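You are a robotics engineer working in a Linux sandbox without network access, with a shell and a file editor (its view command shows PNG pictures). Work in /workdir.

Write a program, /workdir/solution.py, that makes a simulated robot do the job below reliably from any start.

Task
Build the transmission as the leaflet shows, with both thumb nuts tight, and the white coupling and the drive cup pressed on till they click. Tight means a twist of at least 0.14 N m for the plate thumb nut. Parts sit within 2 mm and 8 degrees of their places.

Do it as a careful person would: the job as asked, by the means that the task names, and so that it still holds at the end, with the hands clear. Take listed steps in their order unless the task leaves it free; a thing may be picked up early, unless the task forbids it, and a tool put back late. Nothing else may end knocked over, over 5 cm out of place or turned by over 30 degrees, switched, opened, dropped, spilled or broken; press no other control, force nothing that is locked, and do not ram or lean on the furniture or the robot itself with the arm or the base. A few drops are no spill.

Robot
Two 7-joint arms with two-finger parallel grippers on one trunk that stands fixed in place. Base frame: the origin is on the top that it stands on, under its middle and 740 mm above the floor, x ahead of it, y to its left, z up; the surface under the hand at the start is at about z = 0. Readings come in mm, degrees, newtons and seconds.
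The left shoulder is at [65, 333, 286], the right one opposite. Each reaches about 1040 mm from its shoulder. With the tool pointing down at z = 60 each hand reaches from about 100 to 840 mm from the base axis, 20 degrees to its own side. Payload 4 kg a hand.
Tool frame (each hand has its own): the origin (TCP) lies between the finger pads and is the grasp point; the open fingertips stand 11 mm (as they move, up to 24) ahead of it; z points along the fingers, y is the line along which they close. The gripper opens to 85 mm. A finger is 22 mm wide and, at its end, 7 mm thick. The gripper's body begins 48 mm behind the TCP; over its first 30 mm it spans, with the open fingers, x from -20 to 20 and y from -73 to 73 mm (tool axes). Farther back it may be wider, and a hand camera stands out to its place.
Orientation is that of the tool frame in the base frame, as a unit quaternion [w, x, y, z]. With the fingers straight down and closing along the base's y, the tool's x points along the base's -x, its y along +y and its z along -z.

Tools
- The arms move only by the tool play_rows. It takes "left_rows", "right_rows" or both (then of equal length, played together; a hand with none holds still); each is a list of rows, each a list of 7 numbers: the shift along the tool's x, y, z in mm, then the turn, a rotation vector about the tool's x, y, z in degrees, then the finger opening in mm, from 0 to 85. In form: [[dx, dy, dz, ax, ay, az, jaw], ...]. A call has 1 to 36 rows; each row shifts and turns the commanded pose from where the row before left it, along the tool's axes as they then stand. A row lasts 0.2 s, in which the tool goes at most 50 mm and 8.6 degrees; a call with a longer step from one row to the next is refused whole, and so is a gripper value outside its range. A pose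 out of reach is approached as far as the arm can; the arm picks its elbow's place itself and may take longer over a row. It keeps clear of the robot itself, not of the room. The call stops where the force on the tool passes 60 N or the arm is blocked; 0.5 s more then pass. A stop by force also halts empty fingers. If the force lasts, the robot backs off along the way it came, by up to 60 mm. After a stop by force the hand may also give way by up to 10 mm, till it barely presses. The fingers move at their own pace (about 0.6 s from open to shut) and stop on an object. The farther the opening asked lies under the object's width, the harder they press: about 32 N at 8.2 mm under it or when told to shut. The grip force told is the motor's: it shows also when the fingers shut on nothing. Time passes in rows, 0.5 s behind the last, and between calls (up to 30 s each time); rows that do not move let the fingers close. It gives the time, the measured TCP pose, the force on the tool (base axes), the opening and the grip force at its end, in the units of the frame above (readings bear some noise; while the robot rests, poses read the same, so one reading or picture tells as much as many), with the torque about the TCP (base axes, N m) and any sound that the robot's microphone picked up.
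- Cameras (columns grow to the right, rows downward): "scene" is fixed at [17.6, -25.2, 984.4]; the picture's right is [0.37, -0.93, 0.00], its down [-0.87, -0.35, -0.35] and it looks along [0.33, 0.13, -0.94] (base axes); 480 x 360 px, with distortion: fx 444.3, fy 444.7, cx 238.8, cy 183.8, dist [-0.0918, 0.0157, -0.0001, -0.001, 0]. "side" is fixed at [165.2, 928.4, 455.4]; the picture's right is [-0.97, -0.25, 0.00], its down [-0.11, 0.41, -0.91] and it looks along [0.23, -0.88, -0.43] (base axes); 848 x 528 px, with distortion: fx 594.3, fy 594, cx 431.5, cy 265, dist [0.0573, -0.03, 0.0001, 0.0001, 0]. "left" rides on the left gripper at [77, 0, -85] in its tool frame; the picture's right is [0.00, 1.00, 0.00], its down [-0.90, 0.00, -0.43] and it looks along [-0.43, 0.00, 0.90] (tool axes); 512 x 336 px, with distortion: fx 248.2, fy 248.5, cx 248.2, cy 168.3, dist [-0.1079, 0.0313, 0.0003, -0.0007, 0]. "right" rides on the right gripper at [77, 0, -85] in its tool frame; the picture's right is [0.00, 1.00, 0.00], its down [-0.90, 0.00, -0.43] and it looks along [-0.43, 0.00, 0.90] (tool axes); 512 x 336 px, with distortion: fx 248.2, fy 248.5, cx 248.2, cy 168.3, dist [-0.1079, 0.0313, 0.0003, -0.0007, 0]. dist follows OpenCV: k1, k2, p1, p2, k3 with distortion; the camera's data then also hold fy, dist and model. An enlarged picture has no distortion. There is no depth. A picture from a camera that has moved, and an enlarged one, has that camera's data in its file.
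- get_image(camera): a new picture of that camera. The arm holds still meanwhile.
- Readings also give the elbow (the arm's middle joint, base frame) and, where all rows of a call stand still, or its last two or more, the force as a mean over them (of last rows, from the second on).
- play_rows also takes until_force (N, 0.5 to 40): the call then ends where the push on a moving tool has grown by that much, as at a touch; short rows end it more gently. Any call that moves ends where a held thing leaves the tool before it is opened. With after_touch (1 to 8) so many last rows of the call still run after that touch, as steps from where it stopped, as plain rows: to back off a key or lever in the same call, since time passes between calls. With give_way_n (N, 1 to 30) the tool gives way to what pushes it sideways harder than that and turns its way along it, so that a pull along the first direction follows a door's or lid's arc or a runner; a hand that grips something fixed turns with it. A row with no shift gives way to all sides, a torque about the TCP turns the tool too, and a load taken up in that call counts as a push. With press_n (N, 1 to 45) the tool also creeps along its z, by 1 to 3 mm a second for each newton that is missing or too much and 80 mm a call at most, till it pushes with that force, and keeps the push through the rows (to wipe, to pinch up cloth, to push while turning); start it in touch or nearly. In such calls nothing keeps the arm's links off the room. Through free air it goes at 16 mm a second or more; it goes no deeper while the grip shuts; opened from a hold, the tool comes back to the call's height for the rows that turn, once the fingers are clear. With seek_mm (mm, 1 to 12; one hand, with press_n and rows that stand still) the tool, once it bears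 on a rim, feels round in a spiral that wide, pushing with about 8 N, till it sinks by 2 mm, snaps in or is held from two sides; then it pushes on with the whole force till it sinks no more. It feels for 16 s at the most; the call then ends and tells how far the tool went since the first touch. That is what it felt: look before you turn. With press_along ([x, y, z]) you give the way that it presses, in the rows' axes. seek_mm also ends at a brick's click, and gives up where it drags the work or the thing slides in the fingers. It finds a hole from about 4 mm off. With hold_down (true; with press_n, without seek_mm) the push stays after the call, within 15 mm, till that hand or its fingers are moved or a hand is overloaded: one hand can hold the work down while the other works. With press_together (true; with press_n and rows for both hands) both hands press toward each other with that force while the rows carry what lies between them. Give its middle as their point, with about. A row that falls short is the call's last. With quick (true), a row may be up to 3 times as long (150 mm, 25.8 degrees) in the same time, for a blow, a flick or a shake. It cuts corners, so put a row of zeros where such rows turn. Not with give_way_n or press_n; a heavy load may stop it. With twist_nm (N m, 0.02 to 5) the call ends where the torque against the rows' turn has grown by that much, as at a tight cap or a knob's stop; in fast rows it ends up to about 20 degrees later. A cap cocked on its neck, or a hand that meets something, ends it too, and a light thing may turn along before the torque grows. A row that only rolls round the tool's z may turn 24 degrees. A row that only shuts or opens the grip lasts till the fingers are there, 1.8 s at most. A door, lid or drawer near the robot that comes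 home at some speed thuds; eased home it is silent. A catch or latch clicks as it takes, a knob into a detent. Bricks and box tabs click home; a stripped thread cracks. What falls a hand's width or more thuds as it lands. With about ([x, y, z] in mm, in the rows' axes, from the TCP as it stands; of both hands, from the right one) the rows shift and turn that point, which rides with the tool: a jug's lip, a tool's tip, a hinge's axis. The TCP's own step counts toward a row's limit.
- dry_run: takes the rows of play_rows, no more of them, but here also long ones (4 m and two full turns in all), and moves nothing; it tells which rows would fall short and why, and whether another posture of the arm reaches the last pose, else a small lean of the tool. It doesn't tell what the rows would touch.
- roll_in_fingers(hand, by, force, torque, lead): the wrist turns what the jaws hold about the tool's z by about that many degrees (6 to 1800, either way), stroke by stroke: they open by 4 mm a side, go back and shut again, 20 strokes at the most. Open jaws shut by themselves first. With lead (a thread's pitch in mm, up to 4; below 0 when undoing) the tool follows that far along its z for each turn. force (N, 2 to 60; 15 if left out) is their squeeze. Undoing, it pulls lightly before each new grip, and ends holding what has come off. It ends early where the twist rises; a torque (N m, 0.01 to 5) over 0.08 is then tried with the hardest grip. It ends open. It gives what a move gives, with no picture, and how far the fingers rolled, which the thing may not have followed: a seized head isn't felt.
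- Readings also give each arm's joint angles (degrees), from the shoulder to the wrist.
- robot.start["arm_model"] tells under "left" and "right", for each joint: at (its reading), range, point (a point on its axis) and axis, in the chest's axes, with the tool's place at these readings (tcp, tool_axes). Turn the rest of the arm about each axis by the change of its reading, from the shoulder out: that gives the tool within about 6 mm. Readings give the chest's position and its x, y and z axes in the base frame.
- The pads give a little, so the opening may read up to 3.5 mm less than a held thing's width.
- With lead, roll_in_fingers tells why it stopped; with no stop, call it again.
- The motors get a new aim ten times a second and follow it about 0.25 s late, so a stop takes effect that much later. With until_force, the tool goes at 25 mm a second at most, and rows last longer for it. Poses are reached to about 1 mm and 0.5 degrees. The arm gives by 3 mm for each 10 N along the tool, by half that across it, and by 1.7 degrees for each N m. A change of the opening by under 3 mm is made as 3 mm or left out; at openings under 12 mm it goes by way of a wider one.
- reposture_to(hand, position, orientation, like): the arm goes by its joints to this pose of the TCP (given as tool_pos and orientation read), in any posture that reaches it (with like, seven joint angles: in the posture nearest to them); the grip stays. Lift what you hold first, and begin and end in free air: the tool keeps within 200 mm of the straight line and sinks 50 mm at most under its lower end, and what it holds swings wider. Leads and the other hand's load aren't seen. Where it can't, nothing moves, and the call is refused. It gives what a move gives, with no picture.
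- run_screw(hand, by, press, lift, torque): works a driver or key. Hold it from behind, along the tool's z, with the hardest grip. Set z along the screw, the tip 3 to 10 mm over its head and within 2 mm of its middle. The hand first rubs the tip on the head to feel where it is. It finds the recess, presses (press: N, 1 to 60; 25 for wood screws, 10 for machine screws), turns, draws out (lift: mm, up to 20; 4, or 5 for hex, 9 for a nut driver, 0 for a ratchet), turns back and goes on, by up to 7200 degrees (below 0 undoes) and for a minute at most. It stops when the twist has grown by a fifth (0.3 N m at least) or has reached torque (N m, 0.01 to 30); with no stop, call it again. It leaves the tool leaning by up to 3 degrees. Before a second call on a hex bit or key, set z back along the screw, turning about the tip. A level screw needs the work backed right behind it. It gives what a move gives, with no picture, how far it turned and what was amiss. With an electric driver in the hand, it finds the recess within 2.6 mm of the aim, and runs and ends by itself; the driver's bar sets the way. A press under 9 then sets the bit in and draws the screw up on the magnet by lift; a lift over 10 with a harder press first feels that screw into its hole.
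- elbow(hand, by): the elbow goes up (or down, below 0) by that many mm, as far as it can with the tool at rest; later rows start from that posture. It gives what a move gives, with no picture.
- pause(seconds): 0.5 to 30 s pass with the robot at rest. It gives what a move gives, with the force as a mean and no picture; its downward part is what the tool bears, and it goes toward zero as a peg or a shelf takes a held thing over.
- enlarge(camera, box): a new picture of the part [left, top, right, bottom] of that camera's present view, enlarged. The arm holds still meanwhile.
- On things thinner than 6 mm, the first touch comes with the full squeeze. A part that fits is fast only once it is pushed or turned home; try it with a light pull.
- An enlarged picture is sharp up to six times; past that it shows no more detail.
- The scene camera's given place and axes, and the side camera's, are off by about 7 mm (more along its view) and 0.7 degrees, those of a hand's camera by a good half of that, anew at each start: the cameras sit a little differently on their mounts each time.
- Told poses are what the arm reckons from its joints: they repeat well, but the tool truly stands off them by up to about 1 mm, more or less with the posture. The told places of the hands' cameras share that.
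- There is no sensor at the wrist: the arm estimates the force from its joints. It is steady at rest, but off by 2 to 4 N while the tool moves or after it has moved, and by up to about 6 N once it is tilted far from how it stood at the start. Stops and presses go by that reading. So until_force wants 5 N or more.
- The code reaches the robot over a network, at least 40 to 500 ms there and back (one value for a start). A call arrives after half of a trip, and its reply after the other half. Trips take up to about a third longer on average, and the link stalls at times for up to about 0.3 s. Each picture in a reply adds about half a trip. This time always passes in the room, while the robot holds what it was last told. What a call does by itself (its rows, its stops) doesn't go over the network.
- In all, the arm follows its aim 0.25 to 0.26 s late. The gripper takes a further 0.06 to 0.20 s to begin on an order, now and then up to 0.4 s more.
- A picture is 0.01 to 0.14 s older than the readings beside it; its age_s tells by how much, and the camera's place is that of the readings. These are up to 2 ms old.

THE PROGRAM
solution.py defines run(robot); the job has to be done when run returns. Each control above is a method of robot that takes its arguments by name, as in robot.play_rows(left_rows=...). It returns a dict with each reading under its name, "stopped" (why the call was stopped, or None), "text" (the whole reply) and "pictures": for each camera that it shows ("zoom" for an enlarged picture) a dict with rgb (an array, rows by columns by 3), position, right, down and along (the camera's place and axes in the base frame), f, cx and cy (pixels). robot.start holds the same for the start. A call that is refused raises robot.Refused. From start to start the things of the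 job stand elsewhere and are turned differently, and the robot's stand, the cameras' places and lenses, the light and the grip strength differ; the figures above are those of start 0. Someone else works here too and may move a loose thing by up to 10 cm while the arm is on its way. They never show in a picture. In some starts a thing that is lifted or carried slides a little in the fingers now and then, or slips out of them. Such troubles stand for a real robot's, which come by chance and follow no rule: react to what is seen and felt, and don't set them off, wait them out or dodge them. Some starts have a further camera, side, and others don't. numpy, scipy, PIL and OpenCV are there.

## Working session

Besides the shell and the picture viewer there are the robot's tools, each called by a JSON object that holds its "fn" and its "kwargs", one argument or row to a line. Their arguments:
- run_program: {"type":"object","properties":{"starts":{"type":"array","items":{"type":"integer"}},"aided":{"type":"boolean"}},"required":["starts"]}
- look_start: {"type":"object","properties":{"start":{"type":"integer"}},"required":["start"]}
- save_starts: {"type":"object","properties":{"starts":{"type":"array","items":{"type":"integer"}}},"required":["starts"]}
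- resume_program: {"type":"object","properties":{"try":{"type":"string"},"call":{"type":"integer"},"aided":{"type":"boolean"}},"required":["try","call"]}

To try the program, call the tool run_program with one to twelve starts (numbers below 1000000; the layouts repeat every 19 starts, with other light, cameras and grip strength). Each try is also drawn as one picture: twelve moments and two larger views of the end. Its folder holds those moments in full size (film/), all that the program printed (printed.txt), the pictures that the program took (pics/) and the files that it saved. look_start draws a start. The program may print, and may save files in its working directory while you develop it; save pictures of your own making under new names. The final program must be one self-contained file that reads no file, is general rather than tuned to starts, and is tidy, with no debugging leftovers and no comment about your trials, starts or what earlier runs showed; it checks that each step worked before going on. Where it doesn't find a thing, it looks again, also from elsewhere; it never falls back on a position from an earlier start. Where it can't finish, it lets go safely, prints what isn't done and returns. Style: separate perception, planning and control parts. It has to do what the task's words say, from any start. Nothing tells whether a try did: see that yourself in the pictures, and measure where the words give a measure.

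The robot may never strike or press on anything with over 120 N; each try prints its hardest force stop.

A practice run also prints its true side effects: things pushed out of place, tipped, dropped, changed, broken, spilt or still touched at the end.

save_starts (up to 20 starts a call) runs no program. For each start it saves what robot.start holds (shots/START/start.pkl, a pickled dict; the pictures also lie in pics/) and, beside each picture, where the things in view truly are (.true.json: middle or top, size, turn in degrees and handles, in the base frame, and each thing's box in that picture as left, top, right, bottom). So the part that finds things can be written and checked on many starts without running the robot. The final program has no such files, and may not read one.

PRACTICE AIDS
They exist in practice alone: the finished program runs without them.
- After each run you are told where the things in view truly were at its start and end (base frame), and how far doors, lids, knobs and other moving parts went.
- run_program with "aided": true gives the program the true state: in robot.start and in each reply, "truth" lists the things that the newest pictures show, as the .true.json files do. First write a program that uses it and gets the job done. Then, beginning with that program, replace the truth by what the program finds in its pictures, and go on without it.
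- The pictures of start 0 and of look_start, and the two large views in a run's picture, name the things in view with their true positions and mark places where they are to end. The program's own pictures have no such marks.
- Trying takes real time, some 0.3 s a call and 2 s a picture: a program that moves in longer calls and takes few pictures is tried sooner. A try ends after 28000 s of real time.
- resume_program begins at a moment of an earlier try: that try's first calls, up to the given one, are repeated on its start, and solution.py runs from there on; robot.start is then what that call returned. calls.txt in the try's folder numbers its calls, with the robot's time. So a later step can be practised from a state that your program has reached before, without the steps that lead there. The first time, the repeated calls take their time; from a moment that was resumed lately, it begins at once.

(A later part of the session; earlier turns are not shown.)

```bash
cd /workdir; cat src/h_job.py
```

```text
# ======================================================================================
# Control: taking, fitting and fastening parts
# ======================================================================================

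SNUG, TIGHT = 0.18, 0.26  # N m; the twist at which a nut is down, and that with which it is finished
PUSHES = (20, 30, 40)     # N; for cup and coupling
PROBES = ((0, 0), (0.8, 0), (-0.8, 0), (0, 0.8), (0, -0.8), (0, 0))  # aims beside a seat, along the hand's axes


def surroundings(part, margin):
    """Points in and round a part."""
    low, high = part.shape.low - margin, part.shape.high + margin
    return apply(part.pose, grid(*(np.linspace(a, b, 4) for a, b in zip(low, high))))


class Errand:
    """What one hand does for one slot."""

    def __init__(self, crew, plan):
        self.crew, self.scene, self.plan, self.slot = crew, crew.scene, plan, plan.slot
        self.arm = crew.engage(plan.hand)

    def hover(self, stance):
        return shift(z=stance.rise) @ stance.part @ self.plan.grip.tool

    def look_at_base(self, points):
        """Measures the base anew, in two views of points. Returns the views."""
        views = self.crew.look(self.arm, self.hover(self.plan.place), points)
        base = find_base_again(views, self.scene, [self.scene.base], self.slot)
        if base is None:
            self.scene.doubt = self.scene.base[:3, 3]
            raise Trouble("the base is no longer where it was")
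        self.scene.base = base.pose
        return views

    def inspect(self):
        """Makes sure that the slot's part is in it. Returns how far over its seat it is."""
        scene, slot, kind = self.scene, self.slot, self.slot.kind
        reach = 95 if kind is PLATE else 42
        views = self.look_at_base(apply(slot.pose(scene.base), grid(span(reach, reach), (-32, 0, 32), (0, kind.height))))
        found = find_in_slot(slot, views, scene)
        limits = (2.8, 8.5, 12) if kind in FASTENED else (1.8, 1.8, 6)
        aside, over, tilt = misfit(found, slot.pose(scene.base))
        if found.score > kind.evident and np.less((aside, over, tilt), limits).all():
            return over
        slot.filled = False
        if found.score > 1.3 * kind.evident:
            scene.loose.append(found)
        else:
            scene.doubt = found.middle
        raise Trouble(f"the {kind.name} is not in its place")

    def carry_out(self):
        self.inspect()
        self.slot.done = True


class Handling(Errand):
    """One transfer, from the look at the loose part to the check of it in its slot."""

    def carry_out(self):
        self.kind = self.plan.part.kind
        try:
            self.take(self.approach())
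            if self.slot:
                self.fit()
            else:
                self.set_down(self.plan.place)
        except Trouble:
            self.withdraw()
            raise
        if self.slot and self.kind not in FASTENED:
            super().carry_out()

    def holding(self):
        return -4 < self.arm.opening - self.plan.grip.width < 2.5

    def forget(self, why):
        """Takes the part out of the scene, so that it is sought again."""
        self.scene.loose.remove(self.plan.part)
        self.scene.doubt = self.plan.part.middle
        return Trouble(why)

    def approach(self):
        """Measures the loose part and brings the open fingers just over it. Returns its pose."""
        arm, plan, scene, part = self.arm, self.plan, self.scene, self.plan.part
        arm.set_jaw(plan.pick.opening)
        views = self.crew.look(arm, self.hover(plan.pick), surroundings(part, 8))
        found = find_again(part, views, scene)
        if found is None:
            scene.mistaken.append(part)
            raise self.forget(f"the {self.kind.name} is no longer where it was")
        pose, expected = alike(found, plan.pick.part), part.middle
        if angle_between(pose[:3, 2], plan.pick.part[:3, 2]) > 8 or np.linalg.norm(found.middle - expected) > 7:
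            part.pose, part.unsure = found.pose, found.score < 0.3
            raise Trouble(f"the {self.kind.name} lies otherwise than it seemed")
        tool = pose @ plan.grip.tool
        self.crew.travel(arm, shift(z=plan.pick.rise) @ tool, plan.pick.joints)
        clearance = surroundings(found, 0)[:, 2].max() + 6 - apply(tool, arm.outline())[:, 2].min()
        arm.go(shift(z=clearance) @ tool, 25)
        last, hiders = arm.look_at(surroundings(found, 4)), neighbours(part, scene)
        found = settled(found, views + [last], scene, hiders)
        if not still_there(found, views, last, hiders):
            raise self.forget(f"the {self.kind.name} has been moved")
        return alike(found, pose)

    def take(self, pose):
        arm, plan = self.arm, self.plan
        tool = pose @ plan.grip.tool
        if arm.feel(tool, 4):
            arm.rise(1.5)
        elif (lag := arm.pose[2, 3] - tool[2, 3]) > 0.4:
            arm.feel(shift(z=-lag) @ tool)
        if arm.pose[2, 3] < tool[2, 3] + 0.6 * self.kind.hold:
            arm.set_jaw(plan.grip.width - 9)
        if not self.holding():
            self.scene.failed.append(tool)
            arm.set_jaw(plan.pick.opening)
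            raise self.forget(f"the fingers did not get hold of the {self.kind.name}")
        self.scene.loose.remove(plan.part)
        plan.pick.part, arm.load = pose, part_at(self.kind, centred(inverse(arm.pose) @ pose, plan.grip))
        arm.rise(12, 4)
        arm.rise(plan.pick.rise - 12, 15)
        self.check_load()

    def check_load(self):
        """Measures how the part sits in the fingers now."""
        arm = self.arm
        view = arm.look_at(surroundings(arm.riders(arm.pose)[1], 4), see_load=True)
        if not self.holding():
            raise Trouble(f"the {self.kind.name} has slipped out of the fingers")
        found = find_in_hand(self.kind, view.tool @ arm.load.pose, view.tool, [view])
        if found.score > LIKELY:
            arm.load = part_at(self.kind, inverse(view.tool) @ found.pose)

    def tool_for(self, pose, height):
        """The tool's pose with the held part at a height over a pose."""
        return shift(z=height) @ pose @ inverse(self.arm.load.pose)

    def over(self, seat):
        """How far the held part's foot is over a seat."""
        return (self.arm.pose @ self.arm.load.pose - seat)[2, 3]

    def let_go(self, opening):
        self.arm.set_jaw(opening)
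        self.arm.load = None
        self.arm.clear()

    def fit(self):
        arm, plan, scene, slot = self.arm, self.plan, self.scene, self.slot
        views = self.look_at_base(apply(scene.base, grid(span(80, 20), span(28, 14), (LOWER_TOP, slot.mouth))))
        seat, depth = spun_like(find_seat(slot, views, scene), plan.place.part), slot.mouth - slot.z
        self.crew.travel(arm, self.tool_for(seat, plan.place.rise), plan.place.joints)
        misses = []
        for probe in PROBES:
            arm.go(self.tool_for(seat, depth + 18), 15)
            close = arm.look_at(apply(slot.pose(scene.base), grid((-30, 30), (-28, 28), [depth])))
            self.check_load()
            seat = spun_like(find_seat(slot, views + [close], scene), seat)
            aim = seat @ shift(*probe)
            arm.go(self.tool_for(aim, depth + 6), 6)
            if self.insert(aim, misses):
                slot.filled = True
                return self.let_go(plan.place.opening)
            misses.append(self.over(seat))
            arm.rise(max(depth + 10 - self.over(seat), 6), 6)
            if min(misses) > 6 and len(misses) == 3:
                break
        scene.failed.append(self.tool_for(seat, 0))
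        scene.question(slot)
        raise Trouble(f"the {self.kind.name} does not go in")

    def insert(self, seat, misses):
        """Lowers the held part into its seat, and feels for the way where it catches. Returns whether it is in.
        A bearing sinks so little before the fingertips land that a miss, on the rim, may have to tell the level."""
        arm, kind = self.arm, self.kind
        arm.feel(self.tool_for(seat, -4))
        if kind is BEARING:
            stands_out = apply(inverse(arm.load.pose), hand_points(self.plan.grip.width))[:, 2].min()
            limit = max(POCKET_DEPTH - 0.5 * min(stands_out, POCKET_DEPTH), *(miss - 1.3 for miss in misses), 0)
            limit = 5.0 if len(misses) == len(PROBES) - 1 else min(limit, 4.2)
        else:
            limit = 7.5 if kind is NUT else 5.5
            if self.holding() and self.over(seat) > 4.2:
                self.work_in(seat)
        if not self.holding():
            raise Trouble(f"the {kind.name} has slipped out of the fingers")
        return self.over(seat) < limit and np.linalg.norm((arm.pose @ arm.load.pose - seat)[:2, 3]) < 3.5

    def work_in(self, seat):
        """Pushes a nut onto its stud, turns a gear to and fro while it bears on other teeth,
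        and feels round for the way with anything else."""
        arm = self.arm
        if self.kind is NUT:
            arm.press(8)
        elif self.kind in GEARS and self.over(seat) > self.slot.mouth - self.slot.z + 1.5:
            turns = [arm.load.pose @ turn("z", a) @ inverse(arm.load.pose) for a in [2] * 5 + [-2] * 10 + [2] * 5]
            arm.press(6, [untwist(step) for step in turns])
        else:
            arm.press(8, seek_mm=3)

    def set_down(self, stance):
        arm = self.arm
        self.crew.travel(arm, self.tool_for(stance.part, stance.rise), stance.joints)
        self.check_load()
        arm.go(self.tool_for(stance.part, 18), 15)
        arm.feel(self.tool_for(stance.part, -8))
        part = part_at(self.kind, stance.part)
        part.pose = shift(z=sunk(part, self.scene)) @ part.pose
        self.scene.loose.append(part)
        self.let_go(stance.opening)

    def withdraw(self):
        """Puts back what the hand still holds, or notes where it has dropped it."""
        arm = self.arm
        for _ in range(3):
            arm.set_jaw(arm.jaw)
            if arm.load and not self.holding():
                self.scene.doubt, arm.load = arm.riders(arm.pose)[1].middle, None
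            with contextlib.suppress(Trouble):
                arm.clear()
                if arm.load:
                    self.set_down(self.plan.pick)
                return
        if arm.load:
            raise GiveUp(f"the {self.kind.name} can't be put down")


class Fastening(Errand):
    """Tightens a nut that sits on its stud, or presses cup or coupling home."""

    def carry_out(self):
        arm, plan, slot = self.arm, self.plan, self.slot
        arm.set_jaw(plan.place.opening)
        over = self.inspect()
        tool = shift(z=over) @ spun_like(slot.pose(self.scene.base), plan.place.part) @ plan.grip.tool
        self.crew.travel(arm, shift(z=plan.place.rise) @ tool, plan.place.joints)
        try:
            arm.go(shift(z=14) @ tool, 15)
            fast = self.tighten(tool) if slot.kind is NUT else self.press_home(tool)
        finally:
            arm.set_jaw(plan.place.opening)
            arm.clear()
        over = self.inspect()
        if slot.kind is NUT and over < 0.9 and not fast:
            slot.filled = False
            self.scene.loose.append(part_at(NUT, end_for_end(slot.pose(self.scene.base), NUT)))
            raise Trouble("the thumb nut turns freely, as it does when it is upside down")
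        if over > (2.2 if fast else 0.9):
            raise Trouble(f"the {slot.kind.name} is not fast yet")
        slot.done = True

    def tighten(self, tool):
        if self.arm.feel(tool, 3):
            raise Trouble("the fingers met something beside the nut")
        snug = any(self.arm.roll(1080, SNUG) for _ in range(4))
        if snug:
            self.arm.roll(40, TIGHT)
        return snug

    def press_home(self, tool):
        self.arm.feel(shift(z=-4) @ tool)
        for force in PUSHES:
            self.arm.press(force)
            if "snap" in self.crew.link.heard:
                return True
        return False


class Dragging(Errand):
    """Draws a loose part away from what keeps the fingers from gripping it."""

    def carry_out(self):
        arm, plan = self.arm, self.plan
        tool = plan.place.part @ plan.grip.tool
        arm.set_jaw(0)
        self.crew.travel(arm, self.hover(plan.place), plan.place.joints)
        try:
            arm.go(shift(z=10) @ tool, 15)
            if arm.feel(shift(z=-9) @ tool):
                arm.press(TOUCH, [np.r_[plan.way @ tool[:3, :3] / 24, 0, 0, 0]] * 24)
        finally:
            arm.clear()


# ======================================================================================
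# The job
# ======================================================================================

ATTEMPTS = 16      # for each slot
VAIN_SEARCHES = 2  # of the whole table, before a part is given up for lost


class Job:
    def __init__(self, robot):
        self.scene = Scene()
        self.crew = Crew(robot, self.scene)
        self.vain_searches = 0

    def survey(self):
        crew = self.crew
        hands = sorted(crew.arms, key=lambda hand: hand != crew.busy)
        return [view for hand in hands for view in crew.survey(hand, survey_poses(hand, crew.arms[hand].camera))]

    def explore(self):
        """Looks the table over, and corrects the hands' cameras on the base."""
        crew, scene = self.crew, self.scene
        crew.begin()
        views = self.survey()
        for arm in crew.arms.values():
            arm.camera.wood = wood_tint([view for view in views if view.camera is arm.camera])
        read_room(scene, views)
        base = find_plate(BASE, views, scene, scene.fixtures())
        if base is None:
            raise GiveUp("the base is not in sight")
        scene.base = base.pose
        for hand in reversed(crew.arms):
            arm = crew.engage(hand)
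            face = apply(scene.base, grid((-90, 90), (-30, 30), [LOWER_TOP]))
            close = [arm.look_at(face) for _ in crew.visit(arm, calibration_poses(hand, scene.base))]
            scene.base = calibrate(arm.camera, close, scene.base, scene.fixtures())
        read_room(scene, views)
        look_over(scene, views)

    def sweeps(self, doubt):
        """Ever wider looks: round a doubtful place, at the assembly, over the table, and at all of it closely."""
        crew, scene = self.crew, self.scene
        base = scene.base[:3, 3]
        if doubt is not None:
            yield crew.survey_round(doubt)
            if np.linalg.norm((doubt - base)[:2]) > 60:
                yield crew.survey_round(base)
        yield self.survey()
        for place in grid((480, 280, 100), np.arange(scene.right + 110, scene.left, 220)):
            yield crew.survey_round(place)

    def examine(self, kind):
        """Takes a close look at the parts of a kind that the wide views left unsure."""
        scene = self.scene
        for part in [part for part in scene.loose if part.kind is kind and part.unsure]:
            part.unsure = False
            if views := self.crew.close_up(surroundings(part, 14)):
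                found = find_again(part, views, scene)
                scene.loose.remove(part)
                (scene.loose if found else scene.mistaken).append(found or part)

    def accounted_for(self, kind):
        self.examine(kind)
        self.scene.claim()
        return not self.scene.missing(kind)

    def search(self, kind):
        """Looks till every part of a kind is accounted for. After the nearest looks, faint likenesses count too."""
        scene, sweeps, unread = self.scene, filter(None, self.sweeps(self.scene.doubt)), []
        scene.doubt = None
        for count, views in enumerate(sweeps):
            if len(close := views_of(scene.base[:3, 3], views)) > 1:
                if base := find_base_again(close, scene, [scene.base]) or find_moved_base(views, scene):
                    scene.base = base.pose
            look_over(scene, views, anyhow=True)
            unread.append(views)
            while not self.accounted_for(kind) and unread and count:
                find_round_parts(scene, unread.pop(0), LIKELY, anyhow=True)
            if not scene.missing(kind):
                return
        self.vain_searches += 1
        if self.vain_searches == VAIN_SEARCHES and not scene.at_hand(kind):
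            raise GiveUp(f"no {kind.name} is in sight")

    def step(self, slot):
        """Does the next thing that a slot needs."""
        crew, scene = self.crew, self.scene
        self.examine(slot.kind)
        if scene.doubt is not None or not (slot.filled or scene.at_hand(slot.kind)):
            self.search(slot.kind)
        if slot.filled:
            plan = plan_visit(scene, slot, crew.room, crew.postures(), crew.busy)
            (Fastening if slot.kind in FASTENED else Errand)(crew, plan).carry_out()
        elif plan := plan_transfer(scene, slot, crew.room, crew.postures(), crew.busy):
            Handling(crew, plan).carry_out()
        else:
            self.free(scene.at_hand(slot.kind)[0])

    def free(self, part):
        """Has a part that can't be gripped looked at again; if that has been done, draws it aside first."""
        crew, scene = self.crew, self.scene
        scene.doubt, again = part.middle, any(part.distance(place) < DRAGS[0] for place in scene.awkward)
        scene.awkward.append(part.middle)
        if not again:
            raise Trouble(f"the {part.kind.name} can't be gripped where it seems to lie")
        Dragging(crew, plan_drag(scene, part, crew.room, crew.postures())).carry_out()

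    def build(self):
        """Works on the first slot that isn't done, till all are."""
        attempts, last = dict.fromkeys(self.scene.slots, ATTEMPTS), None
        while slot := next((slot for slot in self.scene.slots if not slot.done), None):
            if not attempts[slot]:
                raise GiveUp(f"the {slot.name} can't be fitted")
            if slot is not last:
                self.crew.link.heard, last = "", slot
            attempts[slot] -= 1
            try:
                self.step(slot)
            except Trouble as trouble:
                print(f"{slot.name}: {trouble}")

    def finish(self):
        """Takes the hands clear and tells what isn't done."""
        with contextlib.suppress(Trouble):
            self.crew.park()
        left = [slot.name for slot in self.scene.slots if not slot.done]
        print("Not done: " + ", ".join(left) if left else "The transmission is built.")


def run(robot):
    job = Job(robot)
    try:
        job.explore()
        job.build()
    except (Trouble, GiveUp) as reason:
        print(f"Giving up: {reason}")
    job.finish()
```

```bash
cd /workdir; cat src/d_scene.py
```

```text
# ======================================================================================
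# Perception: what lies on the table
# ======================================================================================

CELL = 2.0
CLUTTER_TOP = 19.0
SURE, LIKELY = 0.45, 0.2  # scores of a part that needs no second guess, and of one that counts at all


def misfit(part, seat):
    """How far a part is beside a seat and over it, and how much it leans."""
    off = apply(inverse(seat), part.middle) - part.shape.middle
    tilt = lean(inverse(seat) @ part.pose)
    return math.hypot(*off[:2]), off[2], min(tilt, 180 - tilt) if part.kind.reversible else tilt


@dataclass(eq=False)
class Scene:
    """What is known of the table and the things on it."""
    right: float = -430.0  # the table's edges, beyond which there may be walls
    left: float = 430.0
    far: float = 600.0
    leaflet: Solid = None
    mats: list = field(default_factory=list)
    leads: list = field(default_factory=list)
    clutter: list = field(default_factory=list)
    base: np.ndarray = None
    loose: list = field(default_factory=list)
    slots: list = field(default_factory=leaflet_steps)
    doubt: np.ndarray = None                      # a place round which things may have changed
    mistaken: list = field(default_factory=list)  # guesses of parts that a close look did not bear out
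    failed: list = field(default_factory=list)    # tool poses at which something went wrong
    awkward: list = field(default_factory=list)   # places at which a part could not be gripped

    def floor(self, points):
        """The height of the table or mat under points."""
        level = np.zeros(points.shape[:-1])
        for mat in self.mats:
            level[mat.distance(points * (1, 1, 0) + (0, 0, 1)) <= 0] = MAT_TOP
        return level

    def relief(self, points):
        """The height of the table, mat or assembly under points."""
        tops = [part.shape.relief(apply(inverse(part.pose), points)) + part.pose[2, 3] for part in self.assembly()]
        return np.max([self.floor(points), *tops], 0)

    def assembly(self, without=None):
        if self.base is None:
            return []
        return [part_at(BASE, self.base)] + [s.part(self.base) for s in self.slots if s.filled and s is not without]

    def covered(self):
        return any(slot.filled and slot.kind is PLATE for slot in self.slots)

    def on_assembly(self, part):
        return self.base is not None and self.relief(part.middle[None])[0] > MAT_TOP

    def fixtures(self):
        return [*COLUMNS.values(), *MAST] + [self.leaflet] * (self.leaflet is not None)

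    def obstacles(self):
        return self.fixtures() + self.assembly() + self.loose + self.clutter + self.leads

    def needed(self, kind):
        return sum(slot.kind is kind and not slot.filled for slot in self.slots)

    def missing(self, kind):
        return max(0, self.needed(kind) - sum(part.kind is kind for part in self.loose))

    def refuted(self, part):
        """How often a guess like this one has come to nothing."""
        return sum(guess.kind is part.kind and math.dist(guess.middle, part.middle) < 11 for guess in self.mistaken)

    def claim(self):
        """Gives the loose parts that seem to have landed in an empty slot of their kind to that slot."""
        for slot, part in itertools.product(self.slots, self.loose):
            if part.kind is slot.kind and not slot.filled and part in self.loose:
                if (np.abs(misfit(part, slot.pose(self.base))) < (3, 4.5, 15)).all():
                    slot.filled = True
                    self.loose.remove(part)

    def question(self, slot):
        """Asks for a new look at what a slot's part has to go on, and at its surroundings."""
        self.doubt = slot.pose(self.base)[:3, 3]
        for other in self.slots:
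            hosts = other.kind is slot.host and abs(other.x - slot.x) < 1 and slot.z - other.z < 10
            if other.filled and (hosts or slot.kind is PLATE and other.kind in (*GEARS, SLEEVE)):
                other.done = False

    def at_hand(self, kind):
        """The loose parts of a kind; one that lies on the assembly has to go first."""
        parts = [part for part in self.loose if part.kind is kind]
        return [part for part in parts if self.on_assembly(part)] or parts


class Overhead:
    """A map of one level over the table, with each colour's share of the views that show a cell."""

    def __init__(self, views, hiders, level=MAT_TOP):
        fields = [view.on_level(grid(*((0, size) for size in view.rgb.shape[1::-1])), level) for view in views]
        low, high = np.vstack(fields).min(0) // CELL * CELL, np.vstack(fields).max(0)
        xs, ys = np.arange(max(low[0], -40), min(high[0], 760), CELL), np.arange(max(low[1], -800), min(high[1], 800), CELL)
        self.cells = grid(xs, ys, [level]).reshape(len(xs), len(ys), 3)
        votes = np.zeros((len(Colour), len(xs), len(ys)), np.float32)
        for view, corners in zip(views, fields):
            i, j = np.nonzero(np.outer((xs > corners[:, 0].min()) & (xs < corners[:, 0].max()),
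                                       (ys > corners[:, 1].min()) & (ys < corners[:, 1].max())))
            shown = view.shows(self.cells[i, j], hiders)
            i, j = i[shown], j[shown]
            columns, rows = np.round(view.project(self.cells[i, j])).astype(int).T
            votes[view.colours[rows, columns], i, j] += 1 / view.grain(corners.mean(0)) ** 2
        self.seen = votes.sum(0) > 0
        self.shares = votes / np.maximum(votes.sum(0), 1e-6)
        self.bare = self.shares[Colour.WOOD] + self.shares[Colour.MAT] > 0.55

    def blobs(self, mask, thinnest, smallest):
        """The cells of each patch in a mask, the largest first."""
        size = round(thinnest / CELL)
        labels, _ = ndimage.label(ndimage.binary_opening(mask, np.ones((size, size))))
        found = [self.cells[where][labels[where] == number]
                 for number, where in enumerate(ndimage.find_objects(labels), 1)]
        return sorted((cells for cells in found if len(cells) * CELL ** 2 >= smallest), key=len, reverse=True)

    def on_table(self, scene):
        x, y = self.cells[..., 0], self.cells[..., 1]
        return self.seen & (y > scene.right + 8) & (y < scene.left - 8) & (x < scene.far - 8)


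def rectangle(cells):
    """The pose (x along the long side), length and width of the smallest rectangle round cells."""
    (x, y), (length, width), angle = cv2.minAreaRect(cells[:, :2].astype(np.float32))
    if width > length:
        length, width, angle = width, length, angle + 90
    return shift(x, y) @ turn("z", angle), length + CELL, width + CELL


def slab(cells, rim, top):
    pose, length, width = rectangle(cells)
    return box((-length / 2 - rim, -width / 2 - rim, -10), (length / 2 + rim, width / 2 + rim, top), pose)


def on_mats(scene, chart):
    """The cells that lie within a mat's wooden rim."""
    inside = scene.floor(chart.cells) > 0
    return ndimage.binary_erosion(inside, iterations=4) & chart.seen


def read_room(scene, views):
    """Finds the table's edges, the mats, the leads and the leaflet."""
    chart = Overhead(views, [*COLUMNS.values(), *MAST])

    def extent(axis, share):
        bare = chart.bare.sum(1 - axis) / np.maximum(chart.seen.sum(1 - axis), 50)
        places = np.moveaxis(chart.cells, axis, 0)[ndimage.median_filter(bare, 9) > share, 0, axis]
        return places.min(), places.max()

    (scene.right, scene.left), scene.far = extent(1, 0.45), extent(0, 0.25)[1]
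    teal = ndimage.binary_closing(chart.shares[Colour.MAT] >= 0.5, np.ones((5, 5)))
    scene.mats = [slab(cells, 2.5, MAT_TOP) for cells in chart.blobs(teal, 6, 5000)]
    bright = chart.shares[[Colour.BLUE, Colour.BRASS, Colour.OTHER]].sum(0) > 0.4
    scene.leads = [slab(cells, 6, CLUTTER_TOP) for cells in chart.blobs(bright & on_mats(scene, chart), 2, 400)
                   if rectangle(cells)[1] > 130]
    for cells in chart.blobs(chart.on_table(scene) & ~chart.bare, 10, 24000)[:1]:
        rows = np.unique(cells[:, 1])
        front = np.array([cells[cells[:, 1] == y, 0].min() for y in rows])
        slope = np.median((front[40:] - front[:-40]) / (rows[40:] - rows[:-40]))
        offset = np.median(front - slope * rows)
        edge = rows[abs(front - slope * rows - offset) < 10]
        middle = (edge[0] + edge[-1]) / 2
        foot = shift(offset + slope * middle - 2, middle) @ turn("z", -math.degrees(math.atan(slope)))
        scene.leaflet = leaflet_stand(foot, (edge[-1] - edge[0]) * math.hypot(1, slope) + 8)


def views_of(point, views, hiders=(), most=3):
    """The views that show a place best: those with the finest grain that hold its surroundings too."""
    around = point + grid((-14, 0, 14), (-14, 0, 14), (0, 15))
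    shares = [view.shows(around, hiders).mean() for view in views]
    ranked = sorted((view.grain(point) / share ** 3, k) for k, (view, share) in enumerate(zip(views, shares))
                    if share > 0.4)
    chosen = []
    for _, k in ranked:
        if all(np.linalg.norm(views[k].eye - other.eye) > 10 for other in chosen):
            chosen.append(views[k])
    return chosen[:most]


def colour_share(colours, points, views, hiders=()):
    """The share of the visible points that have one of the colours."""
    seen = [sample(view.colours, view.project(points)[None], cv2.INTER_NEAREST)[0][view.shows(points, hiders)]
            for view in views]
    return np.isin(np.concatenate(seen), colours).sum() / max(sum(map(len, seen)), 1)


def red_patches(chart):
    return chart.blobs(ndimage.binary_closing(chart.shares[Colour.RED] >= 0.4, np.ones((5, 5))), 10, 3000)


def find_plate(kind, views, scene, hiders):
    """The base or the loose upper plate: the red patch that its outline fits best."""
    best = None
    for cells in red_patches(Overhead(views, hiders)):
        rough, _, _ = rectangle(cells)
        ends = apply(rough, [(-60, 0, 20), (0, 0, 20), (60, 0, 20)])
        chosen = list(dict.fromkeys(view for end in ends for view in views_of(end, views, hiders, 2)))
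        levels = [0] if kind is BASE else [PLATE_REST, scene.floor(ends).max()]
        for level, flip in itertools.product(levels, (0, 180)):
            poses = [shift(z=level) @ rough @ turn("z", flip + a) for a in span(4, 2)]
            pose = search(kind.shape, poses, grid(span(24, 2), span(24, 2), [0]), chosen, 2, hiders)
            pose = fit(kind.shape, pose, chosen, (5, 5, 0.3, 0.1, 0.1, 3), hiders, (4, 3, 2, 1.5, 1))
            score = agreement(kind.shape, pose, chosen, hiders, 2 if kind is BASE else 1)
            margin = apply(pose, grid(span(80, 8), (-35, 35), [16 if kind is BASE else 0]))
            on_block = colour_share((Colour.WOOD, Colour.MAT), margin, chosen) < 0.5
            if score > (best.score if best else LIKELY) and on_block == (kind is BASE):
                best = part_at(kind, pose, score)
    return best


def red_evidence(view, scene, place):
    """A map of the distance from red in a view, and the rays to the red near a place that the base's isn't."""
    red = view.colours == Colour.RED
    spots = view.on_level(np.argwhere(red[::9, ::9])[:, ::-1] * 9, LOWER_TOP - PLATE_THICKNESS / 2)
    lower = Solid(PLATE.shape, scene.base @ shift(z=LOWER_TOP - PLATE_THICKNESS))
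    spots = spots[(lower.distance(spots) > 6) & (np.linalg.norm((spots - place)[:, :2], axis=1) < 140)]
    distances = cv2.distanceTransform(np.uint8(~red), cv2.DIST_L2, 3) * view.grain(place)
    return distances, unit(spots[view.shows(spots, scene.fixtures())] - view.eye)


def cover_red(start, views, evidence):
    """The plate's pose near a start in which it lies on red in all views, and covers what red is unexplained."""
    face, middle = grid(span(80, 16), (-22, 22), [PLATE_THICKNESS / 2]), PLATE.shape.middle

    def residuals(step):
        pose, found = start @ twist(step), []
        for view, (distances, rays) in zip(views, evidence):
            eye, ways = apply(inverse(pose), view.eye), rays @ pose[:3, :3]
            hits = eye + ways * (middle[2] - eye[2]) / ways[:, 2:]
            pixels = view.project(apply(pose, face))
            found += [ndimage.map_coordinates(distances, pixels.T[::-1], float, order=1),
                      np.maximum(PLATE.shape.distance(hits), 0) / 3]
        return np.concatenate(found)

    return start @ twist(optimize.least_squares(residuals, np.zeros(6), x_scale=10, loss="soft_l1", max_nfev=30).x)


def seek_fallen_plate(views, scene):
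    """Poses of the upper plate as it may lie askew on other things."""
    hiders = scene.fixtures() + scene.assembly()
    for level in (15, 45, 75):
        for cells in red_patches(Overhead(views, scene.fixtures(), level)):
            rough, place = shift(z=level) @ rectangle(cells)[0], cells.mean(0)
            chosen = [view for view in views if view.shows(cells[::20]).mean() > 0.2]
            evidence = [red_evidence(view, scene, place) for view in chosen]
            if sum(len(rays) for _, rays in evidence) < 30:
                continue
            pose = cover_red(rough, chosen, evidence)
            for flip in (0, 180):
                found = fit(PLATE.shape, pose @ turn("z", flip), chosen, (9, 9, 9, 9, 5, 5), hiders, (5, 4, 3, 2, 1.5, 1))
                yield part_at(PLATE, found, agreement(PLATE.shape, found, chosen, hiders, 1))


def colour_match(kind, pose, views, on_assembly):
    """How well a part's silhouette holds its colours and stands out from its surroundings."""
    if kind is PLATE:
        return 1.0
    fitting, own, apart = [], [], []
    for view in views:
        covered = view.silhouette(kind.shape, pose)
        size = 2 * max(1, round(1.2 / view.grain(pose[:3, 3]))) + 1
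        grown = cv2.dilate(covered, np.ones((size, size)))
        inside = view.colours[covered > 0]
        outside = view.colours[cv2.dilate(grown, np.ones((size, size))) > grown]
        if len(inside) > 50 and len(outside):
            fitting.append(np.isin(inside, (*kind.colours, Colour.GLARE)).mean())
            own.append((inside == kind.colours[0]).mean() + 0.4 * (inside == Colour.GLARE).mean())
            apart.append(max(np.isin(outside, (Colour.WOOD, Colour.MAT, Colour.RED)).mean(), 0.7 * on_assembly))
    if not own:
        return 0.0
    proof = min(max(own) / 0.25, 1)
    return np.mean(fitting) * (0.6 + 0.4 * proof) * (0.3 + 0.7 * np.mean(apart))


def rated(kind, pose, views, scene, hiders):
    """A guess with its score: by edges, by colours and by how usual such a pose is."""
    part = part_at(kind, pose)
    usual = 1 if lean(pose) < 10 else 0.85 if lean(pose) < 150 else 0.75
    if kind is BEARING and pose[2, 3] < PEG_SHOULDER - 3.5:
        usual *= 0.85
    if gap(apply(pose, kind.shape.edges[::3, :3]), hiders) < -4.5:
        usual *= 0.5
    usual *= 0.7 ** scene.refuted(part)
    colours = colour_match(kind, pose, views, scene.on_assembly(part))
    part.score = usual * colours * agreement(kind.shape, pose, views, hiders) / kind.crisp
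< truncated lines 293-297 >

def seek_upright(kind, cells, views, scene, hiders):
    """The best upright pose of a kind with its axis through one of the cells."""
    middle, found = cells.mean(0) * (1, 1, 0), []
    levels = {*scene.floor(middle + grid(span(12, 6), span(12, 6), [0])), *[PEG_SHOULDER] * (kind is BEARING)}
    for level in levels:
        pose = search(kind.shape, [shift(*middle[:2], level)], cells * (1, 1, 0) - middle, views, 1.2, hiders)
        pose = fit(kind.shape, pose, views, (3, 3, 0.3, 0.2, 0.2, 1), hiders, (2, 1.5, 1, 0.7))
        found.append(rated(kind, pose, views, scene, hiders))
    return best_of(found)


def seek_fallen(kind, cells, views, scene, hiders, anyhow=False):
    """The best pose of a kind that rests with its middle over one of the cells: in one of its
    usual leans, or anyhow, as it may when it has dropped onto other things."""
    middle, found, reach = cells.mean(0) * (1, 1, 0), [], 110
    offsets = cells[:, :2] - middle[:2]
    ground = scene.relief(middle + grid(span(reach, 1), span(reach, 1), [0])).reshape(2 * reach + 1, -1)
    for tilt in range(0, 91 if kind.reversible else 181, 15) if anyhow else kind.rests:
        poses, shifts = [], []
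        for way in range(0, 360, 15 if tilt % 180 else 360):
            pose = turn("z", way) @ turn("y", tilt) @ shift(*-kind.shape.middle)
            rims = apply(pose, kind.shape.edges[::3, :3])
            i, j = np.clip(np.round(offsets[:, None] + rims[:, :2]).astype(int) + reach, 0, 2 * reach).T
            heights = (ground[i, j].T - rims[:, 2]).max(1)
            usual = np.median(heights)
            poses.append(shift(*middle[:2], usual) @ pose)
            shifts.append(np.vstack([np.c_[offsets, heights - usual + rise] for rise in (0, 5)[:1 + anyhow]]))
        pose = search(kind.shape, poses, shifts, views[:2 + anyhow], 1.5, () if anyhow else hiders)
        spread = (3, 3, 3, 1, 10, 10) if anyhow else (3, 3, 0.3, 1, 3, 10)
        pose = fit(kind.shape, pose, views, spread, hiders, (3, 2.5, 2, 1.5, 1.2, 1, 0.7),
                   axes=spun_like(np.eye(4), pose @ turn("y", -tilt)) if tilt % 180 else np.eye(4))
        found.append(rated(kind, pose, views, scene, hiders))
        found[-1].score *= 0.9 ** anyhow
    return best_of(found)


def patches(scene, views, hiders):
    """The patches of cells that may be parts. Steel mirrors the table, so that only a sleeve's top shows."""
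    found = []
    for level in (14, 34):
        chart = Overhead(views, hiders, level)
        leads = np.zeros(chart.seen.shape, bool)
        for lead in scene.leads:
            leads |= lead.distance(chart.cells * (1, 1, 0)) < 0
        for cells in chart.blobs(chart.on_table(scene) & ~chart.bare & ~leads, 6, 90):
            known = any(np.linalg.norm(other[:, :2] - cells[:, :2].mean(0), axis=1).min() < 5 for other in found)
            if rectangle(cells)[1] < 130 and not known:
                found.append(cells)
    around = grid((-8, 0, 8), (-8, 0, 8), [0])
    return [np.unique((cells[:, None] + around).reshape(-1, 3), axis=0) for cells in found]


def assembly_tiles(scene):
    """Patches of cells that cover the assembly and its near surroundings."""
    tile = grid(span(24, CELL), span(26, CELL), [0])
    return [apply(scene.base, tile + (x, y, 35)) for x in span(96, 48) for y in (-26, 26)]


def guess_parts(kinds, cells, views, scene, hiders, anyhow):
    """Poses of the kinds that could account for a patch of cells."""
    kinds = [kind for kind in kinds if anyhow or colour_share((kind.colours[0], Colour.GLARE), cells, views) > 0.02]
    guesses = [seek_fallen(kind, cells, views, scene, hiders, True) if anyhow else
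               seek_upright(kind, cells, views, scene, hiders) for kind in kinds]
    if not anyhow and all(part.score < SURE for part in guesses):
        guesses += [seek_fallen(kind, cells, views, scene, hiders) for kind in kinds]
    return guesses


def find_round_parts(scene, views, least, anyhow=False):
    """Adds the small parts that are missing from the scene, as far as the views show them with a least score."""
    tried = {}
    while kinds := [kind for kind in ROUND_KINDS if scene.missing(kind)]:
        hiders, guesses = scene.fixtures() + scene.assembly() + scene.loose, []
        for cells in patches(scene, views, hiders) + assembly_tiles(scene) * anyhow:
            near = [solid for solid in hiders if solid.distance(cells).min() < 60]
            chosen, key = views_of(cells.mean(0), views, [] if anyhow else near), cells.tobytes()
            if chosen and key not in tried:
                tried[key] = guess_parts(kinds, cells, chosen, scene, near, anyhow)
            guesses += tried.get(key, [])
        added = []
        for part in sorted(guesses, key=lambda part: -part.score):
            clear = all(other.distance(part.middle) > 3 for other in scene.loose + scene.assembly()[1:])
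            if scene.missing(part.kind) and clear and part.score > max(least, 0.6 * added[0].score if added else 0):
                part.unsure = anyhow or part.score < 0.3 or lean(part.pose) > 10
                scene.loose.append(part)
                added.append(part)
        if not added:
            break


def find_in_empty_slots(scene, views):
    """Adds missing parts that seem to have dropped into an empty slot of their kind."""
    for slot in scene.slots:
        seat = slot.part(scene.base)
        vacant = scene.missing(slot.kind) and not (slot.filled or scene.refuted(seat))
        if vacant and (chosen := views_of(seat.middle, views)):
            found = find_in_slot(slot, chosen, scene)
            found.unsure = True
            scene.loose += [found] * bool(found.score > slot.kind.evident)


def read_clutter(scene, views):
    """Whatever else stands on the mats or the table: holders and pegs."""
    chart = Overhead(views, scene.fixtures() + scene.assembly() + scene.loose + scene.leads)
    odd = chart.blobs(on_mats(scene, chart) & (chart.shares[Colour.WOOD] > 0.3), 2, 8)
    odd += chart.blobs(chart.on_table(scene) & ~chart.bare, 6, 150)
    clutter = [slab(cells, 0, CLUTTER_TOP) for cells in odd]
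    for part in scene.loose:
        raised = abs(part.pose[2, 3] - PEG_SHOULDER) < 2.5 and lean(part.pose) < 10 and not scene.on_assembly(part)
        if raised and part.kind is BEARING:
            clutter.append(post(5, -10, BEARING.height - 0.5, part.pose))
        if raised and part.kind is PLATE:
            clutter += [post(6, -10, 20, part.pose @ shift(x)) for x in STUDS]
    return clutter


def look_over(scene, views, anyhow=False):
    """Brings the scene up to date where the views show it. Parts may lie anyhow once one has dropped."""
    def unseen(solids):
        return [solid for solid in solids if len(views_of(solid.middle, views, scene.fixtures())) < 2]

    scene.loose = unseen(scene.loose)
    if scene.missing(PLATE):
        plate = find_plate(PLATE, views, scene, scene.fixtures() + scene.assembly())
        if anyhow and not (plate and plate.score > 0.7):
            plate = max(filter(None, (plate, *seek_fallen_plate(views, scene))), key=lambda p: p.score, default=None)
        scene.loose += [plate] if plate and plate.score > 0.3 else []
    if anyhow:
        find_in_empty_slots(scene, views)
        find_round_parts(scene, views, 0.35)
        find_round_parts(scene, views, 0.3, anyhow=True)
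    find_round_parts(scene, views, LIKELY)
    scene.clutter = unseen(scene.clutter) + read_clutter(scene, views)


# ======================================================================================
# Perception: close looks
# ======================================================================================

def sunk(part, scene):
    """How far a part seems to be under the level that it rests on."""
    rims = apply(part.pose, part.shape.edges[:, :3])
    depths = [(scene.relief(rims) - rims[:, 2]).max()]
    depths += [level - part.pose[2, 3] for kind, level in PEGGED.items() if part.kind is kind]
    return min(depths, key=abs)


def settled(part, views, scene, hiders):
    """A part found roughly, measured finely in close views. They tell its height less well than its rest does."""
    kind, pose = part.kind, part.pose
    tilts = [0.3 if lean(pose) < 2 else 5] * 2
    spin = 3 if kind is PLATE else tilts[0]
    reaches = (2.5, 2) * (kind is PLATE) + (1.5, 1, 0.7, 0.5, 0.4)
    pose = fit(kind.shape, pose, views, (2, 2, 2, *tilts, spin), hiders, reaches)
    found = rated(kind, pose, views, scene, hiders)
    if abs(depth := sunk(found, scene)) < 2.5:
        found.pose = fit(kind.shape, shift(z=0.7 * depth) @ pose, views, (2, 2, 0.01, *tilts, spin), hiders)
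    return found


def neighbours(part, scene):
    return [other for other in scene.fixtures() + scene.assembly() + scene.loose
            if other is not part and other.distance(part.middle) < 120]


def right_way_round(part, expected, views, scene, hiders):
    """A squat part, whose ends look much alike, with the end up that its fine edges bear out."""
    kind, guesses = part.kind, [part]
    for start in (expected, part.pose, end_for_end(part.pose, kind)):
        pose = search(kind.shape, [start], grid(span(6, 0.5), span(6, 0.5), span(1, 1)), views, 0.4, hiders)
        guesses.append(settled(part_at(kind, pose), views, scene, hiders))
    proofs = [(on_edges(kind.shape, guess.pose, views, hiders, 0.25) - 0.3).sum() for guess in guesses]
    return guesses[np.argmax(np.where([lean(guess.pose) > 120 for guess in guesses], 0.7, 1) * proofs)]


def find_again(part, views, scene):
    """A loose part as close views show it, or None if it is no longer near its place."""
    kind, hiders = part.kind, neighbours(part, scene)
    poses = [part.pose @ turn("z", a) for a in (span(2, 1) if kind is PLATE else [0])]
    pose = search(kind.shape, poses, grid(span(8, 1), span(8, 1), span(2, 2)), views, 1, hiders)
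    found = settled(part_at(kind, pose), views, scene, hiders)
    if kind is not PLATE and (found.score < SURE or lean(pose) > 2):
        cells = part.middle + grid(span(10, 1.5), span(10, 1.5), [0])
        guesses = [seek_upright(kind, cells, views, scene, hiders), seek_fallen(kind, cells, views, scene, hiders)]
        found = best_of([found] + [settled(guess, views, scene, hiders) for guess in guesses])
        if found.score < 0.35:
            guess = seek_fallen(kind, cells, views, scene, hiders, anyhow=True)
            found = best_of([found, settled(guess, views, scene, hiders)])
    if kind in FASTENED:
        found = right_way_round(found, part.pose, views, scene, hiders)
    return found if found.score > LIKELY else None


def still_there(part, views, last, hiders):
    """Whether the last view shows a part about as well as the earlier ones did, if it can show it at all."""
    if len(last.outline(part.shape, part.pose, hiders)[0]) < 40:
        return True
    return agreement(part.shape, part.pose, [last], hiders) > 0.45 * agreement(part.shape, part.pose, views, hiders)


def find_base_again(views, scene, guesses, doubtful=None):
    """The base in close views of the assembly, or None if it is near none of the guesses.
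    The part in a doubtful slot is not relied on."""
    base, *built = scene.assembly()
    covered = scene.covered() and not (doubtful and doubtful.kind is PLATE)
    lead, found = next(part for part in built if part.kind is PLATE) if covered else base, []
    for guess in guesses:
        move = shift(*guess[:2, 3]) @ turn("z", heading(guess)) @ inverse(base.pose)
        others = [Solid(part.shape, move @ part.pose) for part in (base, *built) if part is not lead]
        pose = search(lead.shape, [move @ lead.pose @ turn("z", a) for a in span(1.5, 1.5)],
                      grid(span(7, 0.8), span(7, 0.8), span(1.5, 1.5)), views, 0.8, others)
        pose = fit(lead.shape, pose, views, (3, 3, 1.5, 0.15, 0.15, 2), others, (2, 1.5, 1, 0.7, 0.5, 0.4))
        found.append(part_at(BASE, pose @ inverse(lead.pose) @ base.pose, agreement(lead.shape, pose, views, others)))
    return best_of(found) if found and best_of(found).score > 0.35 else None


def find_moved_base(views, scene):
    """The base in views of the table, wherever it now stands; or None."""
    chart = Overhead(views, scene.fixtures(), UPPER_TOP if scene.covered() else LOWER_TOP)
    guesses = [rectangle(cells)[0] @ turn("z", flip) for cells in red_patches(chart) for flip in (0, 180)]
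    guesses = [guess for guess in guesses if abs(heading(inverse(scene.base) @ guess)) < 100
               and np.linalg.norm((guess - scene.base)[:3, 3]) < 150]
    return find_base_again(views, scene, guesses)


def find_seat(slot, views, scene):
    """A slot's pose, measured on the very part that it is to go on or into. The last view counts most."""
    parts = scene.assembly()
    host = min((part for part in parts if part.kind is slot.host),
               key=lambda part: np.linalg.norm(part.middle - slot.pose(scene.base)[:3, 3]))
    hiders = [part for part in parts if part is not host]
    pose = fit(host.shape, host.pose, views, (0.7, 0.7, 0.3, 0.05, 0.05, 0.3), hiders, (1, 0.7, 0.5, 0.4))
    if len(views) > 2:
        pose = fit(host.shape, pose, views[-1:], (0.3, 0.3, 0.2, 0.05, 0.05, 0.1), hiders, (0.6, 0.4, 0.3))
    return pose @ inverse(host.pose) @ slot.pose(scene.base)


def find_in_hand(kind, expected, tool, views):
    """A held part as the hand's camera sees it. It may have slid or turned between the pads."""
    def guess(start, spread):
        pose = fit(kind.shape, start, views, spread, (), (1.2, 1, 0.7, 0.5, 0.4, 0.3, 0.3), expected, tool)
        return part_at(kind, pose, agreement(kind.shape, pose, views, (), 0.2))

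    pivot, shifts = tool @ shift(z=20), grid(span(6, 0.5), [0], span(8, 0.5)) @ tool[:3, :3].T
    poses = [pivot @ turn("y", angle) @ inverse(pivot) @ expected for angle in (0, -6, 6, -12, 12, -20, 20)]
    starts = [expected] + [search(kind.shape, choice, shifts, views, 0.4) for choice in (poses[:1], poses)]
    steady = guess(expected, (0.7, 0.6, 0.4, 0.5, 1.5, 0.7))
    slid = [guess(start, (2, 0.6, 2, 0.5, 3, 0.7)) for start in starts]
    slid[0].score *= 1.1
    small = np.linalg.norm(((steady.pose - expected)[:3, 3] @ tool[:3, :3])[::2]) < 0.9
    return steady if small and steady.score > 0.8 * best_of(slid).score else best_of(slid)


def find_in_slot(slot, views, scene):
    """The slot's part as it sits at or near its place."""
    shape, seat = slot.kind.shape, slot.pose(scene.base)
    hiders, guesses = scene.assembly(without=slot), []
    for start in (seat, search(shape, [seat], grid(span(3, 1), span(3, 1), np.arange(0, 10)), views, 0.6, hiders)):
        pose = fit(shape, start, views, (2, 2, 3, 4, 4, 1), hiders, (1.2, 1, 0.7, 0.5, 0.4, 0.4))
        score = agreement(shape, pose, views, hiders) * colour_match(slot.kind, pose, views, True)
        guesses.append(part_at(slot.kind, pose, score))
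    return best_of(guesses)
```

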